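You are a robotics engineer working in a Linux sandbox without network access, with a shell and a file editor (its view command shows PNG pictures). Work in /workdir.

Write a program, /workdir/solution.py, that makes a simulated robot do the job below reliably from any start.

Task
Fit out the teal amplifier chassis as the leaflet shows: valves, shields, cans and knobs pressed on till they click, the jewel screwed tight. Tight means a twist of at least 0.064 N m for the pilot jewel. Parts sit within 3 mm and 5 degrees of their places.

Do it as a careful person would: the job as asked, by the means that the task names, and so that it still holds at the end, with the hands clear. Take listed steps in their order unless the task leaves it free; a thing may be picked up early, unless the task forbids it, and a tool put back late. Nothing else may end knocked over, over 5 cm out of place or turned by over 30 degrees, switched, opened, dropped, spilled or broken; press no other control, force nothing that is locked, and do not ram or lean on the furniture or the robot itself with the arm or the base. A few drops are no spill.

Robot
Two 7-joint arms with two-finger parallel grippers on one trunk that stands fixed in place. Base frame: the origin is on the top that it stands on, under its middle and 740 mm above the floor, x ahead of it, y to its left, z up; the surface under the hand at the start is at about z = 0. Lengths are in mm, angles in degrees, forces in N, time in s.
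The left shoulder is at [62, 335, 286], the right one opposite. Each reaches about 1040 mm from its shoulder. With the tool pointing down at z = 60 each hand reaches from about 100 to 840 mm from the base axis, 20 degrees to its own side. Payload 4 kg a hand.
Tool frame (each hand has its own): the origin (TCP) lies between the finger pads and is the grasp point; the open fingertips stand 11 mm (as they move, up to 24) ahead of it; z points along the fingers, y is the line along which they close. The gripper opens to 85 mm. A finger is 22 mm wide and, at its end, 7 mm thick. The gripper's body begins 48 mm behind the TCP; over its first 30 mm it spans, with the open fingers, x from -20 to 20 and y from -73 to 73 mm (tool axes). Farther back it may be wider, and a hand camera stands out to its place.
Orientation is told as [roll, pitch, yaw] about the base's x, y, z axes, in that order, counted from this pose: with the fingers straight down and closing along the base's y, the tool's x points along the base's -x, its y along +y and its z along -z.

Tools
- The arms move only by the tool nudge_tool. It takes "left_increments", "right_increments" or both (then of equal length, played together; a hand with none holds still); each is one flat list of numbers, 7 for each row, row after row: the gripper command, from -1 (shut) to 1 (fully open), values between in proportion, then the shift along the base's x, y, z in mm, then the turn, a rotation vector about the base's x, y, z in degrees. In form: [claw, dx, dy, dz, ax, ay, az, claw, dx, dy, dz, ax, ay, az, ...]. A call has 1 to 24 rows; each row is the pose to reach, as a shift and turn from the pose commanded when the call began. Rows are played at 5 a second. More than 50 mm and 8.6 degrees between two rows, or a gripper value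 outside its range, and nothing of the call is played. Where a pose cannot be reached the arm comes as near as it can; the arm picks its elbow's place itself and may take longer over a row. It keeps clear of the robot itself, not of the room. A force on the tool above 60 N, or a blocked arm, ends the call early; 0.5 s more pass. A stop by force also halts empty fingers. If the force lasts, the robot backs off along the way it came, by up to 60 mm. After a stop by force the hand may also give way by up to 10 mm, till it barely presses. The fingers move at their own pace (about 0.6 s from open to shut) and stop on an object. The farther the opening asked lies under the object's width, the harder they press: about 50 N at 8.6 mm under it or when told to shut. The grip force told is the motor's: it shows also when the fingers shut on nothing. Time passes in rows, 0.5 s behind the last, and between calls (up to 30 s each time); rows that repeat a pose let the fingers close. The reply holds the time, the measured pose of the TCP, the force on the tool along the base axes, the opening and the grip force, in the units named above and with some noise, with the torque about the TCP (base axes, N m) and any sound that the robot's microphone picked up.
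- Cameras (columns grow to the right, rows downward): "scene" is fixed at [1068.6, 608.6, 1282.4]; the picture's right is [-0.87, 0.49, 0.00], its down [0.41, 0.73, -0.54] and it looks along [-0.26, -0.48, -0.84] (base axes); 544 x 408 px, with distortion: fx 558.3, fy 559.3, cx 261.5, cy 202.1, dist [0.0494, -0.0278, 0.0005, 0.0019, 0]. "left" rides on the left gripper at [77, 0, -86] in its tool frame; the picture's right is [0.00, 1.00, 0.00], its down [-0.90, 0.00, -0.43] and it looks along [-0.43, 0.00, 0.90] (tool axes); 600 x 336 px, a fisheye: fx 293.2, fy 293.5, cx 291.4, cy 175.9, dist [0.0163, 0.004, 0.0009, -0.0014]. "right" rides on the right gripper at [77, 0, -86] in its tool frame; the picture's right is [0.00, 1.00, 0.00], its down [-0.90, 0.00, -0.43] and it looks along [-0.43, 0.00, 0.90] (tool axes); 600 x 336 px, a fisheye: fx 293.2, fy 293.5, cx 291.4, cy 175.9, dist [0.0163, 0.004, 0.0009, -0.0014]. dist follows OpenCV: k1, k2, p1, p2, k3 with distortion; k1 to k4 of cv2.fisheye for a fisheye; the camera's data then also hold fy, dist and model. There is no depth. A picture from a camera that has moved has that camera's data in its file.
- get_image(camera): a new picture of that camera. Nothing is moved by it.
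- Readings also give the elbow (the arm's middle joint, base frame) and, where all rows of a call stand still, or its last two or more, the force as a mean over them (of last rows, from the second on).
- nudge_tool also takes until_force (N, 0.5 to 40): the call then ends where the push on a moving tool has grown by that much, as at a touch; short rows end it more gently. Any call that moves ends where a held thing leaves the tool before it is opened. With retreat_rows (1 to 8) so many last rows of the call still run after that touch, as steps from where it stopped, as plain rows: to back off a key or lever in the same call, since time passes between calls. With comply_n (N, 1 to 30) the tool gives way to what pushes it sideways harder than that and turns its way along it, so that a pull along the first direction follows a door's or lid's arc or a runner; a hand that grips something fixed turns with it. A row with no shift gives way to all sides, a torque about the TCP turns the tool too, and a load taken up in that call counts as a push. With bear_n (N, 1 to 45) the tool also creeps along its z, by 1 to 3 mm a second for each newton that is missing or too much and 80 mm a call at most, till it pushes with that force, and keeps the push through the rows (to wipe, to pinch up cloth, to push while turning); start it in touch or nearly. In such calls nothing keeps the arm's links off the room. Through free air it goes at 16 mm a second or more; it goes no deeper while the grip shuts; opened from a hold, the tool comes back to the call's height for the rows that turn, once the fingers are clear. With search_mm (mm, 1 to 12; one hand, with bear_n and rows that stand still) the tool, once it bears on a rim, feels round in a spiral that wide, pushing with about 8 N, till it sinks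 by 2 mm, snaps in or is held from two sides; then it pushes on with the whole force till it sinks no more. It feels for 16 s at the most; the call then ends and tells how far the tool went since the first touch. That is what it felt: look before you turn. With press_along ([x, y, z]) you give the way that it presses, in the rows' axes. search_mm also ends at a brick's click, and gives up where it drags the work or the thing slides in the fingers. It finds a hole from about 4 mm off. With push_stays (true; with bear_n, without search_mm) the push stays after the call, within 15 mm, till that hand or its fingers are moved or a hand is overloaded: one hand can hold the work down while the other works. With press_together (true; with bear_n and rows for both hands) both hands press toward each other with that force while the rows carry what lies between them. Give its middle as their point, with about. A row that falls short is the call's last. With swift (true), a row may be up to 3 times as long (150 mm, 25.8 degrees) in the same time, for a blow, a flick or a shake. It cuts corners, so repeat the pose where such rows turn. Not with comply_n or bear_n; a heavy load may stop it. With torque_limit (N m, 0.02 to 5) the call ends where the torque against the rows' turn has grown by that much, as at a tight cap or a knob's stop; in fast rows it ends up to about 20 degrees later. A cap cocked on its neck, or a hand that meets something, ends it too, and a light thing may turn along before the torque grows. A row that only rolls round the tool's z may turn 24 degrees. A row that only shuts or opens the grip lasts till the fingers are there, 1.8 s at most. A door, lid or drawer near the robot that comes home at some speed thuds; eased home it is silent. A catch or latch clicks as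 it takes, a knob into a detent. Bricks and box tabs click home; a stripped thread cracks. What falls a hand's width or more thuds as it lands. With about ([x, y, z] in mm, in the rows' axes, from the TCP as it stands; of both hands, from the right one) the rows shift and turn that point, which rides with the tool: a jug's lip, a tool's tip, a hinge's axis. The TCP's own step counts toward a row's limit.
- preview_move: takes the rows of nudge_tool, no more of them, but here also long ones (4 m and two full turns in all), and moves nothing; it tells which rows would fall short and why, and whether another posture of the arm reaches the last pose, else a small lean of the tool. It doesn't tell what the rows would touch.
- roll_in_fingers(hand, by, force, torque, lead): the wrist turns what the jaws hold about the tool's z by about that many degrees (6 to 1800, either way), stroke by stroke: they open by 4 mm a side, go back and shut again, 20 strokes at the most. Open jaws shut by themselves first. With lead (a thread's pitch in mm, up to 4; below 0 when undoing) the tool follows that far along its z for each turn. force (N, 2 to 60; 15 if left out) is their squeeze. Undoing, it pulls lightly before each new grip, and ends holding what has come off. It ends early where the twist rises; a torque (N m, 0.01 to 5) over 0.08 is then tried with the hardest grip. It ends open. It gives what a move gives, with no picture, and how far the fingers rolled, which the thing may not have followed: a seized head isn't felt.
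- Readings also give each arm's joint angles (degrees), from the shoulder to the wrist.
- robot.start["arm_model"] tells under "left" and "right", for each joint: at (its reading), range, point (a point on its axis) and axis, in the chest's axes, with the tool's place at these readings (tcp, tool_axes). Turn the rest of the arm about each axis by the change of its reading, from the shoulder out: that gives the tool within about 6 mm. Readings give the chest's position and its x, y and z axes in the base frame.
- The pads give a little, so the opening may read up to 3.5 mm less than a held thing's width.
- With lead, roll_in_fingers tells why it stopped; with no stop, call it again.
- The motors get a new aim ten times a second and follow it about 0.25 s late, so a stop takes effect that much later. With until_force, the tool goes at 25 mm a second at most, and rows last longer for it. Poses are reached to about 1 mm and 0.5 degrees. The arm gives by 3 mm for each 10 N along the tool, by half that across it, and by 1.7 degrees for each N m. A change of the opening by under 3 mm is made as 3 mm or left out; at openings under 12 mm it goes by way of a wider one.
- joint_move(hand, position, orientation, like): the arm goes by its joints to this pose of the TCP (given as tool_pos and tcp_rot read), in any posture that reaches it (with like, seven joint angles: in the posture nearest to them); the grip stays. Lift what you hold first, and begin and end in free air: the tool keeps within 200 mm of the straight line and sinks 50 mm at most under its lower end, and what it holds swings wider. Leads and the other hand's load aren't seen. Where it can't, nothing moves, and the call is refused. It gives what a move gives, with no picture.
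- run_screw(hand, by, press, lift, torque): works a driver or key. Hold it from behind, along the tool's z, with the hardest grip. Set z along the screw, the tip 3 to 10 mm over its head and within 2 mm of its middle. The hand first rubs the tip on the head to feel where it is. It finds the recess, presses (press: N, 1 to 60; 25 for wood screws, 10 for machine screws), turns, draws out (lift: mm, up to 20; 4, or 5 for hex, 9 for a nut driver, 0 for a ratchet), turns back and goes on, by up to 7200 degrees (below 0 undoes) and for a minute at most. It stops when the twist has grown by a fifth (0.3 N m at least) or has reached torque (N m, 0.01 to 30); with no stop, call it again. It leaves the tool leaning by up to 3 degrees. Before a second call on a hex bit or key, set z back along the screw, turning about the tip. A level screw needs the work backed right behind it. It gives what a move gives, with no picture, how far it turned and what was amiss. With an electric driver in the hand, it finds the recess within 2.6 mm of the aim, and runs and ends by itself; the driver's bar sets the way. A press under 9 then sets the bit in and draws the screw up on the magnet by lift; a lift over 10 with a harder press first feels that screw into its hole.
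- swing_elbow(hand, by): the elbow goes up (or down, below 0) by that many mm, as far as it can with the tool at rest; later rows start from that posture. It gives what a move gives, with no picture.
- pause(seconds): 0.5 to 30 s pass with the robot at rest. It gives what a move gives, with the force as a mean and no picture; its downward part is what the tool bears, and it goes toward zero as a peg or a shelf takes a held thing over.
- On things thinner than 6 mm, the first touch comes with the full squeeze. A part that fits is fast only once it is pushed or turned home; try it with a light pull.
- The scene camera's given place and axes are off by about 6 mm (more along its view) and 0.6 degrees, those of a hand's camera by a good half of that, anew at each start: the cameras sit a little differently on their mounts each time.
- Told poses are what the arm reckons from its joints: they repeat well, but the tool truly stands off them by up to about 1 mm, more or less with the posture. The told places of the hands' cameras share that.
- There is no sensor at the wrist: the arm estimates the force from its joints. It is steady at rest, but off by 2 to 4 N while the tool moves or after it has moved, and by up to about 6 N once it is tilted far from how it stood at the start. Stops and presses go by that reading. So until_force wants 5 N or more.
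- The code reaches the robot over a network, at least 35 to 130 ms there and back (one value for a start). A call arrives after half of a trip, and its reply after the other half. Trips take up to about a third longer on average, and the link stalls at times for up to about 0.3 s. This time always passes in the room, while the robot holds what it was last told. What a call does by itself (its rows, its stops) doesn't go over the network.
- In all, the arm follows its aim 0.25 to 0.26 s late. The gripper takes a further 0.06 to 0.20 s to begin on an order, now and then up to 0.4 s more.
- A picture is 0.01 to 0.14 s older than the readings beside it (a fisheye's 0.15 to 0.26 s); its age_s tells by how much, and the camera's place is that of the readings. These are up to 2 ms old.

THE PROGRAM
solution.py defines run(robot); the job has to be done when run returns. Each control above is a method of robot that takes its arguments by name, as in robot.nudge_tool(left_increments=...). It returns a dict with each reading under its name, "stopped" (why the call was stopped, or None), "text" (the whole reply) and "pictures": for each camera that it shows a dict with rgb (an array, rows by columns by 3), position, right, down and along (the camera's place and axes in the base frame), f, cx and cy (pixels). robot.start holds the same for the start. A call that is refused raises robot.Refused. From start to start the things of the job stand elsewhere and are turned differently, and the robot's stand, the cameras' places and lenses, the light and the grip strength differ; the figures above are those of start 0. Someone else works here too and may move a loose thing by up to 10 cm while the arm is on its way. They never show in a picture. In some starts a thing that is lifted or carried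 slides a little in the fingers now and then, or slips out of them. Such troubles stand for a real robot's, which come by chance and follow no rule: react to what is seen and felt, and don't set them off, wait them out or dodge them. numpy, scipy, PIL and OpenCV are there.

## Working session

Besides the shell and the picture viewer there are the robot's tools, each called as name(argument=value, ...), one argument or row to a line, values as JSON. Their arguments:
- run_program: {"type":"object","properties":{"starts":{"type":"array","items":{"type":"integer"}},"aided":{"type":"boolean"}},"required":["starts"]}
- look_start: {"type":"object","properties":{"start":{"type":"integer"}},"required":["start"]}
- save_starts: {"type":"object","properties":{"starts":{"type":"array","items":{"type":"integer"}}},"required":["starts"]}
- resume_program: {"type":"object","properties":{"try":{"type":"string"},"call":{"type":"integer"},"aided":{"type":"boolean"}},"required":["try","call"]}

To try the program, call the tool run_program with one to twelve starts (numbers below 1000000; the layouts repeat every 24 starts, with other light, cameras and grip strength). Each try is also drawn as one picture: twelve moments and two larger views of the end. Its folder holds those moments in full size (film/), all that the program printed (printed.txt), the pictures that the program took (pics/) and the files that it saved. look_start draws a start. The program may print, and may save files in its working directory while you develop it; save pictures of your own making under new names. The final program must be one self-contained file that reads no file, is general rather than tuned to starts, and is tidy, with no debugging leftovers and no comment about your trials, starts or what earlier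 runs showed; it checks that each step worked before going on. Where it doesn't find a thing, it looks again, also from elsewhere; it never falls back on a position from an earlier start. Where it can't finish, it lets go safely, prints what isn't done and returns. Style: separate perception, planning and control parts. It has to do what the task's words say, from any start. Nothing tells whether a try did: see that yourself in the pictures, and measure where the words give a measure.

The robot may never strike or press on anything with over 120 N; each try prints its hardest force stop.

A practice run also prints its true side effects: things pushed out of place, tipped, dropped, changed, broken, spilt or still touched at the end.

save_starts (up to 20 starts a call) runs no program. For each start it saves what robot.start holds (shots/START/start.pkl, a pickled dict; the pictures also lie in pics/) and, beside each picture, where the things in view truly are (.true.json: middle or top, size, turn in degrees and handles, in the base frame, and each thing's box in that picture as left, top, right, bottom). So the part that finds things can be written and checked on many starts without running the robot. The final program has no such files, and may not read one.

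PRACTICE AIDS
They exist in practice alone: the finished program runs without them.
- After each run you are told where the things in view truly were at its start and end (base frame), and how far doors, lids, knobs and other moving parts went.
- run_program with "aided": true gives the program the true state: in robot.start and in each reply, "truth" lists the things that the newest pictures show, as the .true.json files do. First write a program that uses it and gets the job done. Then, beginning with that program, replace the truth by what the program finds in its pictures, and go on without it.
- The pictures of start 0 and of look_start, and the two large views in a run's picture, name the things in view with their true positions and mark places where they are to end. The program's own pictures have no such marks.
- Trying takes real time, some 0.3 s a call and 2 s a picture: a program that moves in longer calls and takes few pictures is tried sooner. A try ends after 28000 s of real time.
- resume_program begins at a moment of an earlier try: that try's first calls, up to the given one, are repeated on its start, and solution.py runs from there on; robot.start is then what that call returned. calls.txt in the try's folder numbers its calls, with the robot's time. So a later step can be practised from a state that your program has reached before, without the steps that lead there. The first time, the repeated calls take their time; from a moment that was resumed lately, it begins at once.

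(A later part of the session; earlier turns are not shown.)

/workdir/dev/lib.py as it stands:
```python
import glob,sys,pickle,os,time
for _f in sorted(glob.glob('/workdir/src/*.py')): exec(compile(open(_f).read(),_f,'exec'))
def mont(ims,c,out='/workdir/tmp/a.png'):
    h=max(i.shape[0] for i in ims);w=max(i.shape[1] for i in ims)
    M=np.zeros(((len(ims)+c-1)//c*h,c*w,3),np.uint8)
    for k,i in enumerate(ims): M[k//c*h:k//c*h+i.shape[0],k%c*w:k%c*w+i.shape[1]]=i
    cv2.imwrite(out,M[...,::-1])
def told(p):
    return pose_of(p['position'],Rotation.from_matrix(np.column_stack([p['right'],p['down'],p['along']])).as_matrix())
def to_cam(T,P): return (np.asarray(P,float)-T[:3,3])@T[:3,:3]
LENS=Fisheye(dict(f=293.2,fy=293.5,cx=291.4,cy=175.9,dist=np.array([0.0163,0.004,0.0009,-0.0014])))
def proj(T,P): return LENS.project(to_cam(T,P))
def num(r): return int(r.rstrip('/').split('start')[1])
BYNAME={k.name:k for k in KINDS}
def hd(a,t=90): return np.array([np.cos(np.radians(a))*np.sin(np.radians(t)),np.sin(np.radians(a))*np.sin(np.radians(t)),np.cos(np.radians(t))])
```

```bash
cd /workdir/dev && python3 lg.py 033_start81 846 857 t | grep -v "allow a turn.*\]\"\]$" | cut -c1-330; python3 lg.py 033_start78 546 557 | cut -c1-300
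```

```text
846 l press_top t1700 [668.1, 27.5, 143.8] [0, -8, -75] rows 3 miss [0.1, 0.0, 4.0] 0.0 model [670, -7, 70, -127] J [31, 56, 22, 50, -25, 73, -118] F [-3, 2, 11] w 15.8  
847 l press_top t1701 [668.2, 27.5, 143.7] [0, -8, -75] rows 3 miss [0.1, 0.0, 4.1] 0.1 model [670, -7, 70, -127] J [31, 56, 22, 50, -25, 73, -118] F [-5, 2, 16] w 16.5  
848 l press_top t1702 [668.2, 27.5, 143.6] [0, -8, -75] rows 3 miss [0.2, -0.0, 4.1] 0.2 model [669, -6, 70, -127] J [31, 56, 22, 50, -25, 73, -118] F [-5, 2, 20] w 16.5  
849 l press_top t1704 [668.3, 27.5, 143.6] [0, -8, -75] rows 3 miss [0.3, -0.0, 4.2] 0.0 model [668, -7, 70, -127] J [31, 56, 22, 50, -25, 73, -118] F [-7, 3, 26] w 16.5  
850 l press_top t1705 [668.2, 27.5, 143.6] [1, -8, -75] rows 3 miss [0.6, -0.2, 4.2] 0.2 model [668, -7, 70, -127] J [31, 55, 22, 50, -25, 72, -118] F [-7, 4, 31] w 16.5  
851 l press_top t1706 [668.4, 27.6, 143.5] [1, -8, -75] rows 3 miss [0.9, -0.2, 4.1] 0.0 model [666, -7, 69, -127] J [31, 55, 21, 50, -25, 72, -118] F [-9, 4, 36] w 16.8  
852 l press_top t1707 [668.4, 27.6, 143.5] [1, -8, -75] rows 3 miss [1.1, -0.5, 4.2] 0.1 model [666, -7, 69, -127] J [31, 55, 21, 51, -25, 72, -118] F [-10, 4, 40] w 16.8  
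853 l press_top t1708 [668.1, 27.6, 143.5] [1, -9, -75] rows 3 miss [1.0, -0.5, 4.2] 0.4 model [665, -7, 69, -127] J [32, 55, 21, 52, -26, 71, -117] F [-8, 3, 44] w 16.8  
854 l press_top t1709 [667.8, 27.4, 143.5] [1, -9, -75] rows 3 miss [0.5, -0.4, 3.0] 0.2 model [664, -7, 68, -127] J [32, 55, 21, 52, -25, 71, -118] F [-9, 4, 48] w 16.8  
855 l press_top t1711 [667.3, 27.3, 144.1] [1, -9, -75] rows 3 miss [0.6, -0.5, 2.7] 0.1 model [663, -7, 68, -127] J [32, 55, 21, 52, -25, 71, -118] F [-1, 1, 2] w 15.8  stopped in row 3 (left hand): the arm was blocked (hand on something outside); the commanded pose is now the measured one
    ["left joints allow a turn about the tool's z of: [320.0, -60.0]", 'stops so far: 1', 'stopped in row 3 (left hand): the arm was blocked (hand on something outside); the commanded pose is now the measured one']
856 l press_top t1712 [667.8, 27.8, 187.3] [1, -9, -75] rows 4 miss [0.5, 0.5, -1.8] 0.3 model [677, -6, 75, -128] J [31, 53, 22, 48, -25, 76, -119] F [-1, 1, 0] w 15.8  
    ["left joints allow a turn about the tool's z of: [320.0, -60.0]", 'stops so far: 1']
857 l travel t1718 [718.0, 38.0, 171.2] [10, 19, 135] rows 24 miss [-0.4, -0.6, 0.5] 0.2 model [676, -20, 67, 36] J [11, 56, -14, 46, -7, 66, 31] F [0, 0, -1] w 15.8  
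    ["left joints allow a turn about the tool's z of: [160.0, -220.0]", 'stops so far: 1']
546 l travel t1009 [612.6, 141.0, 163.3] [12, 20, 107] rows 24 miss [-1.2, -0.5, -0.5] 0.2 model [611, -24, 71, 77] J [2, 46, -9, 68, -17, 69, 73] F [-1, 0, 1] w 38.5  
547 l travel t1013 [612.0, 135.9, 167.7] [0, 0, 15] rows 16 miss [1.0, 0.3, 0.5] 0.2 model [615, 0, 69, 145] J [10, 46, -19, 66, 15, 70, 136] F [-3, -2, -1] w 38.5  
548 l press_top t1014 [612.0, 135.9, 167.7] [0, 0, 15] rows 2 miss [0.0, 0.0, 0.0] 0.0 model [616, 0, 69, 145] J [10, 46, -19, 66, 15, 70, 136] F [-3, -2, -1] w 16.5  
549 l press_top t1018 [611.6, 135.6, 144.0] [0, 0, 15] rows 18 miss [0.6, -0.0, 10.8] 0.1 model [605, 0, 64, 145] J [10, 47, -19, 68, 15, 67, 135] F [-1, 0, 1] w 16.5 {'until_force': 8.0} stopped in row 16 (left hand): the force on the tool changed by as much as was asked; the commanded pose now lie
550 l press_top t1020 [611.9, 135.5, 143.8] [0, 0, 15] rows 3 miss [0.2, -0.2, 4.0] 0.2 model [608, 0, 65, 145] J [10, 47, -19, 69, 15, 67, 135] F [-2, 0, 6] w 16.5  
551 l press_top t1021 [612.3, 135.5, 143.8] [0, 0, 15] rows 3 miss [0.3, -0.1, 4.2] 0.2 model [607, 0, 65, 145] J [10, 47, -19, 69, 15, 66, 135] F [-3, 1, 12] w 16.5  
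552 l press_top t1022 [612.8, 135.4, 143.7] [0, 0, 15] rows 3 miss [0.5, -0.2, 4.1] 0.1 model [606, 0, 65, 145] J [10, 47, -19, 69, 16, 66, 135] F [-4, 1, 18] w 16.8  
553 l press_top t1023 [613.4, 135.2, 143.5] [0, -1, 15] rows 3 miss [0.6, -0.4, 4.0] 0.2 model [606, 0, 64, 145] J [10, 47, -19, 69, 16, 66, 135] F [-4, 1, 23] w 16.8  
554 l press_top t1024 [614.4, 134.8, 143.1] [0, -1, 15] rows 3 miss [1.1, -0.6, 3.8] 0.4 model [605, 0, 64, 145] J [10, 47, -20, 69, 16, 66, 136] F [-5, 1, 29] w 16.8  
555 l press_top t1026 [613.3, 135.3, 142.5] [0, 0, 15] rows 3 miss [-0.9, 0.2, 3.6] 0.3 model [605, 0, 64, 146] J [9, 47, -20, 69, 16, 66, 136] F [-9, 3, 35] w 15.5  
556 l press_top t1027 [612.9, 135.0, 180.1] [0, 0, 15] rows 4 miss [-2.2, 1.1, -31.1] 0.8 model [627, 0, 74, 146] J [9, 45, -21, 66, 15, 71, 136] F [-1, -1, 0] w 14.5  stopped in row 3 (left hand): the held thing left the tool; the commanded pose is now the measured one
557 l travel t1037 [485.5, 541.5, 304.1] [0, 0, 173] rows 24 miss [-0.3, -0.0, -0.3] 0.3 model [576, 0, 79, 33] J [-14, 23, 19, 78, -8, 79, 41] F [-1, -1, 0] w 17.2  
```

```bash
cd /workdir && tail -3 nets/n7.log; ps aux | grep -E "train|python" | grep -v grep | head; wc -l src/*.py; df -h /workdir | tail -1
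```

```text
13250 4175 ce 0.6774 off 6.74 axis 0.304
13500 4260 ce 0.6629 off 6.65 axis 0.310
13750 4332 ce 0.6554 off 6.77 axis 0.306
   256 src/a_models.py
    49 src/b1_camera.py
    60 src/b2_network.py
   135 src/b3_view.py
   173 src/b4_fit.py
   159 src/b5_bench.py
    86 src/c_kinematics.py
   102 src/d1_routes.py
   148 src/d2_grasps.py
   116 src/d3_planner.py
   208 src/e_control.py
   404 src/f_job.py
   669 src/z_weights.py
  2565 total
/dev/vda        252G  8.1G   74G  10% /
```

```bash
cd /workdir && cat src/f_job.py
```

```text
# ======================================================================================
# The job
# ======================================================================================

ABOVE_EVERYTHING = Obstacles([(pose_of((0, 0, 268), np.eye(3)), (2000, 2000, 4))])
SURVEY_DISTANCE, CLOSE_DISTANCE, HAND_DISTANCE = 385.0, 195.0, 140.0
VALVE_NUDGE, LIGHT_DAB, DAB_FORCE, GRIP_PUSH, TIP_PUSH = 4.0, 11.0, 16.0, 44.0, 53.0
JEWEL_TORQUE, JEWEL_THREAD = 0.18, 900.0
DAB_ROUNDS, DABS_A_ROUND, MOST_SETBACKS, MOST_MOVES = 3, 8, 9, 25


class Job:
    def __init__(self, robot):
        self.arms = {side: Arm(robot, side) for side in SHOULDERS}
        self.bench = Bench([arm.camera for arm in self.arms.values()])
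        self.planner = Planner(self.bench)
        self.inspected, self.doubted, self.surveys, self.counted, self.lost_chassis = [], [], 0, 0, False
        self.setbacks, self.moves = collections.Counter(), collections.Counter()

    # Getting about and looking

    def travel(self, arm, goal, obstacles):
        for attempt in range(4):
            arm.raise_elbow()
            if arm.is_tangled or arm.sag > 60 or attempt == 2:
                arm.untangle()
            legs = plan_route(arm.side, arm.pose, goal, arm.twist, arm.spheres, obstacles)
            if legs is None or arm.is_tangled:
                raise Setback("there is no free way")
            arm.follow(legs)
            if arm.held and not arm.is_holding:
                raise Setback("the part slipped out")
            if arm.reply["stopped"]:
                self.lost_chassis = True
                raise Setback("the arm touched something on its way")
            if arm.is_at(goal) and not arm.is_tangled:
                return
        raise Setback("the arm fell short")

    def park(self, arm, obstacles):
        outward = np.sign(SHOULDERS[arm.side][1])
        goal = pose_of((480, 560 * outward, 310), turn(UP, 180) @ TOOL_DOWN)
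        if not arm.is_at(goal, 30, 180):
            self.travel(arm, goal, obstacles)

    def take_turn(self, side, obstacles):
        """The arm of one side, with the other out of its way."""
        for other in self.arms.values():
            if other.side != side:
                self.park(other, obstacles)
        return self.arms[side]

    def look(self, arm, wishes, distance, obstacles, spread=False):
        """Views for wishes of (target, direction to see it from, tool pose to stay near or None)."""
        views, used = [], []
        for target, direction, like in wishes:
            like = arm.pose if like is None else like
            plan = plan_look(arm.side, like, target, direction, distance, arm.spheres, obstacles, used if spread else ())
            if plan:
                with contextlib.suppress(Setback):
                    self.travel(arm, plan[0], obstacles)
                    views.append(arm.view(plan[2]))
                    used.append(plan[1])
        return views

    def survey(self):
        """Look over the whole bench from above, each arm taking its own side, and each time from other places."""
        obstacles = ABOVE_EVERYTHING if self.bench.chassis is None else self.bench.obstacles()
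        views, straying = [], min(self.surveys, 3) / 3
        for side in SHOULDERS:
            arm, outward = self.take_turn(side, obstacles), np.sign(SHOULDERS[side][1])
            if not arm.held:
                arm.set_opening(FULL_OPENING)
            across = np.array([60, 240, 420]) * outward
            targets = [np.array([x, y, 0]) for row, x in enumerate((770, 600, 440, 300)) for y in across[::(-1) ** (row + 1)]]
            strays = straying * self.planner.chance.uniform(-1, 1, (len(targets), 3)) * (1 - UP)
            like = pose_of(np.zeros(3), turn(UP, 180) @ TOOL_DOWN)
            wishes = [(target + 50 * stray, unit(UP + 0.4 * stray[[1, 0, 2]]), like) for target, stray in zip(targets, strays)]
            views += self.look(arm, wishes, SURVEY_DISTANCE - 70 * straying, obstacles)
        self.surveys += 1
        if not (self.bench.board is not None or self.bench.locate_furniture(views)) or not self.bench.locate_chassis(views):
            raise Setback("the chassis is not in sight")
        self.bench.check_fitted(views)
        self.bench.update(views)
        self.inspected, self.counted, self.lost_chassis = [], self.bench.part_count, False
        return views

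    def circle_chassis(self, side):
        """Close views of the chassis from all round."""
        obstacles = self.bench.obstacles()
        wishes = [(apply(self.bench.chassis, [(x, 10, DECK_TOP)])[0], turn(UP, 2 * yaw) @ unit([0.5, 0, 1]),
                   pose_of(np.zeros(3), turn(UP, yaw) @ TOOL_DOWN))
                  for x, yaw in zip((-80, 60, -30, 90, -80, 30), range(55, 306, 50))]
        return self.look(self.take_turn(side, obstacles), wishes, CLOSE_DISTANCE, obstacles)

    def get_to_know_bench(self):
        """Survey the bench, learn from the chassis how the cameras sit on the hands, and read the survey anew with that."""
        views = self.survey()
        close_views = self.circle_chassis("right") + self.circle_chassis("left")
        for view in close_views:
            self.bench.track_chassis(view, (14, 7, 3, 1.5))
        self.bench.locate_furniture(views)
        self.bench.loose = []
        self.bench.update(views + close_views)
        self.counted = self.bench.part_count

    def inspect(self, side, part):
        """Look closely at a part from three sides, two of them toward its ends."""
        obstacles = self.bench.obstacles()
        arm = self.take_turn(side, obstacles)
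        level = frame_along(part.axis)[:, 1]
        lengthwise = np.cross(level, UP)
        slant = 1.1 if part.kind is SHIELD and part.tilt > 45 else 0.55
        directions = [unit(UP + slant * lengthwise), unit(UP + 0.3 * level), unit(UP - slant * lengthwise)]
        views = self.look(arm, [(part.centre, direction, None) for direction in directions], CLOSE_DISTANCE, obstacles, True)
        self.inspected += [body for body in self.bench.update(views) if np.linalg.norm(body.centre - part.centre) < 50]
        if part in self.bench.loose:
            self.bench.loose.remove(part)
        if not self.inspected:
            raise Setback("the part is not where it was")

    # Handling parts

    def check_held(self, arm, distance):
        """Look at how the part sits in the fingers. Returns the view and whether the part has moved."""
        view = arm.view(distance, with_held=True)
        if not arm.is_holding:
            raise Setback("the part slipped out")
        seen, ends = find_held(arm.held, view, arm.pose), [0, arm.held.kind.length]
        moved = seen is not None and np.linalg.norm(seen.at(ends) - arm.held.at(ends), axis=1).max() > 3
        if moved:
            arm.held = seen
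        return view, moved

    def pick(self, move):
        part, arm = move.part, self.take_turn(move.side, self.bench.obstacles())
        arm.set_opening(widest_opening(part, move.grasp, self.bench.obstacles(part), WIDE_MARGIN + 6))
        self.travel(arm, shifted(move.grasp, UP * HOVER), self.bench.obstacles())
        seen, explained = fit_body(part, [arm.view(HAND_DISTANCE + HOVER)], (0.5, 0.5, 0.1, 0.3, 0.6))
        self.planner.balked.append(part.centre)
        if explained < 12 or np.linalg.norm(seen.centre - part.centre) > 3.5:
            raise Setback("the part is not where it was")
        if arm.feel_to(move.grasp) > 3:
            raise Setback("something is in the fingers' way")
        arm.set_opening(0)
        arm.held = centred_in_hand(part, arm.pose)
        if not arm.is_holding:
            raise Setback("the fingers missed the part")
        self.planner.balked.pop()
        self.bench.loose.remove(part)
        arm.rise(max(HOVER, hover_for(part.kind)))
        arm.sounds = ""
        return arm

    def hold_over(self, arm, goal, hover):
        """The tool pose that has the held part at a height over a goal, in the goal's attitude."""
        holds = Holds(goal, np.linalg.inv(arm.held.frame)[None], self.bench.obstacles(), hover, (arm.side,), -1.0)
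        if holds.merit[arm.side][0] == -np.inf:
            raise Setback("the part cannot be set down there from this grip")
        return shifted(holds.poses[arm.side][0], UP * hover)

    def bring_over(self, arm, goal, hover):
        """Bring the held part over a goal, and anew if it is then seen to have moved in the fingers. Returns the view."""
        for _ in range(4):
            self.travel(arm, self.hold_over(arm, goal, hover), self.bench.obstacles())
            view, moved = self.check_held(arm, HAND_DISTANCE)
            if not moved:
                return view
        raise Setback("the part does not stay put in the fingers")

    def let_go(self, arm):
        """Open the fingers and lift them. Returns the part as it was held last."""
        part = arm.held.moved(arm.pose)
        arm.set_opening(widest_opening(part, arm.pose, self.bench.obstacles(), WIDE_MARGIN - 4))
        arm.held = None
        arm.rise(HOVER)
        return part

    def set_down(self, arm, goal):
        self.bring_over(arm, goal, 25)
        target = tool_for(arm.held, goal, arm.pose)
        arm.follow([glide(arm.pose, shifted(target, UP * 10))])
        arm.feel_to(shifted(target, UP * -6), 1.5)
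        self.bench.loose.append(Body(goal.kind, self.let_go(arm).centre, goal.axis, 1.0))

    def refit_chassis(self, view):
        self.lost_chassis = not self.bench.refit_chassis(view)
        if self.lost_chassis:
            raise Setback("the chassis is not where it was")

    def line_up(self, arm, place):
        """Bring the held part over its place, looking from high above and from close by. Returns the seated tool pose."""
        hover = hover_for(place.kind)
        high = shifted(self.hold_over(arm, self.bench.seat(place), hover), UP * (100 - hover))
        self.travel(arm, within_reach(arm.side, high, 715), self.bench.obstacles())
        self.refit_chassis(self.check_held(arm, HAND_DISTANCE + 30)[0])
        self.refit_chassis(self.bring_over(arm, self.bench.seat(place), hover))
        return tool_for(arm.held, self.bench.seat(place), arm.pose)

    def dab(self, arm, search, seated):
        """Set the held part on its mount at the search's next spot. Whether it has gone in; if not, it is lifted again."""
        place, seat = search.place, self.bench.seat(search.place).at(0)
        spot = search.next_spot(seat[:2], seated[:2, 1])
        if arm.feel_to(shifted(seated, (*(spot - seat[:2]), max(search.rim, place.rim) + 4)), keep_aim=True) > 5:
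            raise Setback("something is in the part's way")
        if place.kind is SHIELD and np.hypot(*arm.load[:2]) > VALVE_NUDGE:
            search.nudges.append((spot, unit(arm.load[:2])))
            return False
        arm.push(LIGHT_DAB if place.kind in (KNOB, JEWEL) else DAB_FORCE, seated[2, 3] - 5)
        height = arm.foot[2] - seat[2]
        if place.kind.plug and search.is_low(height):
            arm.push(DAB_FORCE + 12, seated[2, 3] - 5)
        elif place.kind in (KNOB, JEWEL) and not search.is_in(height):
            search.dabs.append((spot, spot, height))
            arm.feel_round(4, LIGHT_DAB)
            height = arm.foot[2] - seat[2]
        search.dabs.append((spot, arm.foot[:2], height))
        if "snap" in arm.sounds or height > -5 and search.is_in(height):
            return True
        arm.lift_off(max(search.rim, place.rim) + 4 - height)
        if "pop" in arm.sounds or not arm.is_holding or height <= -5:
            arm.rise(hover_for(place.kind))
            raise Setback("the part has come adrift")
        return False

    def find_mouth(self, arm, place):
        """Dab the held part on its mount till it sinks in, and look again now and then. Returns the seated tool pose."""
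        search = foot = None
        for _ in range(DAB_ROUNDS):
            seated = self.line_up(arm, place)
            arm.tare()
            if search is None or np.linalg.norm(arm.held.at(0) - foot) > 2:
                search, foot = MouthSearch(place), arm.held.at(0)
            for _ in range(2 if place.kind in (KNOB, JEWEL) else DABS_A_ROUND):
                if self.dab(arm, search, seated):
                    return seated
            arm.rise(hover_for(place.kind))
        raise Setback("the part did not find the mouth of its mount")

    def leave_on_mount(self, arm, place, height):
        """Let go of a part that stands in its mount's mouth, some height over its seat."""
        self.let_go(arm)
        part = self.bench.seat(place).moved(pose_of(UP * height, np.eye(3)))
        self.bench.loose.append(part)
        return part

    def press_top(self, part):
        """Press on a standing part with the fingertips. Returns whether it clicked, and how much higher it is than thought."""
        plan = plan_press(part, self.bench.obstacles(part))
        if plan is None:
            raise Setback("the part's top is out of reach")
        side, opening, touch = plan
        arm = self.take_turn(side, self.bench.obstacles())
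        self.travel(arm, shifted(touch, UP * 22), self.bench.obstacles())
        arm.set_opening(opening)
        arm.tare()
        arm.feel_to(shifted(touch, UP * -12), 2)
        arm.push(TIP_PUSH, touch[2, 3] - 10)
        height = arm.pose[2, 3] - touch[2, 3]
        arm.rise(HOVER)
        return "snap" in arm.sounds, height

    def press_on(self, arm, place, seated):
        """Press a part on till it clicks: by the grip, and with the fingertips where that is not firm enough."""
        arm.push(GRIP_PUSH, seated[2, 3] - 6)
        off = arm.foot - self.bench.seat(place).at(0)
        if "snap" not in arm.sounds and (np.hypot(*off[:2]) > 4 or off[2] > 7):
            arm.rise(hover_for(place.kind))
            raise Setback("the part is not in the mouth of its mount")
        part = self.leave_on_mount(arm, place, 2)
        if "snap" not in arm.sounds and not self.press_top(part)[0]:
            raise Setback("the part did not click")
        self.bench.loose.remove(part)

    def press_again(self):
        """Press the fitted parts that were near a hand when something was heard to come off."""
        for arm in self.arms.values():
            while arm.pops:
                self.doubted += self.bench.fitted_near(*arm.pops.pop())
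        while self.doubted:
            place = self.doubted.pop()
            if place in self.bench.fitted and place not in self.doubted:
                part = self.bench.seat(place)
                self.bench.fitted.remove(place)
                self.bench.loose.append(part)
                clicked, height = self.press_top(part)
                if not clicked and not -7 < height < 4:
                    raise Setback("a fitted part has come off")
                self.bench.loose.remove(part)
                self.bench.fitted.append(place)

    def screw_on(self, arm, place, seated):
        """Turn the jewel on, stroke by stroke, till it is found tight twice running, or more often if that is early."""
        part = self.leave_on_mount(arm, place, 1.5)
        plan = plan_strokes(part, self.bench.obstacles(part))
        if plan is None:
            raise Setback("there is no room to turn the jewel")
        side, start, stroke = plan
        arm = self.take_turn(side, self.bench.obstacles())
        self.travel(arm, shifted(start, UP * 20), self.bench.obstacles())
        arm.set_opening(part.kind.width + 10)
        if arm.feel_to(start) > 3:
            raise Setback("something is in the fingers' way")
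        turned, tight_strokes = 0, 0
        while tight_strokes < (2 if turned > JEWEL_THREAD else 4):
            if turned > 2500:
                raise Setback("the jewel does not come tight")
            arm.follow([glide(arm.pose, start)])
            angle, tight = arm.roll(stroke, JEWEL_TORQUE)
            turned, tight_strokes = turned + max(angle, 5), (tight_strokes + 1) * tight
        arm.rise(HOVER)
        self.bench.loose.remove(part)

    def free_hand(self, arm):
        """Put down what an arm still holds, at the worst right below it, and lift the fingers clear."""
        for stop in self.planner.stops_for(arm.held.moved(arm.pose)) if arm.is_holding else ():
            with contextlib.suppress(Setback):
                if arm.is_holding:
                    self.set_down(arm, stop)
        if arm.is_holding:
            arm.feel_to(shifted(arm.pose, -UP * arm.pose[2, 3]))
            self.bench.loose.append(self.let_go(arm))
        elif arm.held or arm.pose[2, 3] < 200:
            arm.set_opening(max(arm.reading("width") + 6, 30))
            arm.held = None
            arm.rise(HOVER)

    def recover(self):
        """After a setback: free the hands, or look for the chassis if it has moved."""
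        for arm in self.arms.values():
            if self.lost_chassis and arm.is_holding:
                arm.rise(100)
            else:
                self.free_hand(arm)
        self.inspected = []
        if self.lost_chassis:
            self.survey()

    # The leaflet's steps

    def next_place(self):
        """Of the first step that is not done, the place with the fewest setbacks; far ones come before near ones."""
        for step in LEAFLET_STEPS:
            if places := [place for place in step if place not in self.bench.fitted]:
                return min(places, key=lambda place: (self.setbacks[place] // 2, -round(self.bench.seat(place).centre[0] / 30)))
        return None

    def advance(self, place):
        """Do the next thing toward filling a place: look for a part, inspect it, or move it."""
        for arm in self.arms.values():
            if arm.held:
                self.free_hand(arm)
        self.press_again()
        if self.bench.part_count < min(self.counted, PART_COUNT):
            self.survey()
        move = self.planner.next_move(place, 0.4 * self.setbacks[place], self.inspected)
        if move is None:
            self.survey()
            raise Setback("no part is at hand")
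        if move.part not in self.inspected:
            return self.inspect(move.side, move.part)
        self.inspected = []
        arm = self.pick(move)
        if not move.final:
            return self.set_down(arm, move.goal)
        seated = self.find_mouth(arm, place)
        (self.screw_on if place.kind is JEWEL else self.press_on)(arm, place, seated)
        self.bench.fitted.append(place)
        self.press_again()

    def work(self):
        for _ in range(3):
            with contextlib.suppress(Setback):
                if self.bench.chassis is None:
                    self.get_to_know_bench()
        while self.bench.chassis is not None and (place := self.next_place()):
            self.moves[place] += 1
            if self.setbacks[place] >= MOST_SETBACKS or self.moves[place] > MOST_MOVES:
                break
            try:
                self.advance(place)
                if not self.next_place():
                    self.bench.check_fitted(self.circle_chassis("left" if self.bench.chassis[1, 3] > 0 else "right"))
            except Setback as setback:
                print(f"{place.kind.name}: {setback}")
                self.setbacks[place] += 1
                with contextlib.suppress(Setback):
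                    self.recover()

    def stand_back(self):
        for arm in self.arms.values():
            with contextlib.suppress(Setback):
                self.free_hand(arm)
                self.park(arm, ABOVE_EVERYTHING if self.bench.chassis is None else self.bench.obstacles())


def run(robot):
    job = Job(robot)
    job.work()
    job.stand_back()
    missing = [place.kind.name for step in LEAFLET_STEPS for place in step if place not in job.bench.fitted]
    print("Not fitted: " + ", ".join(missing) if missing else "All parts are fitted.")
```

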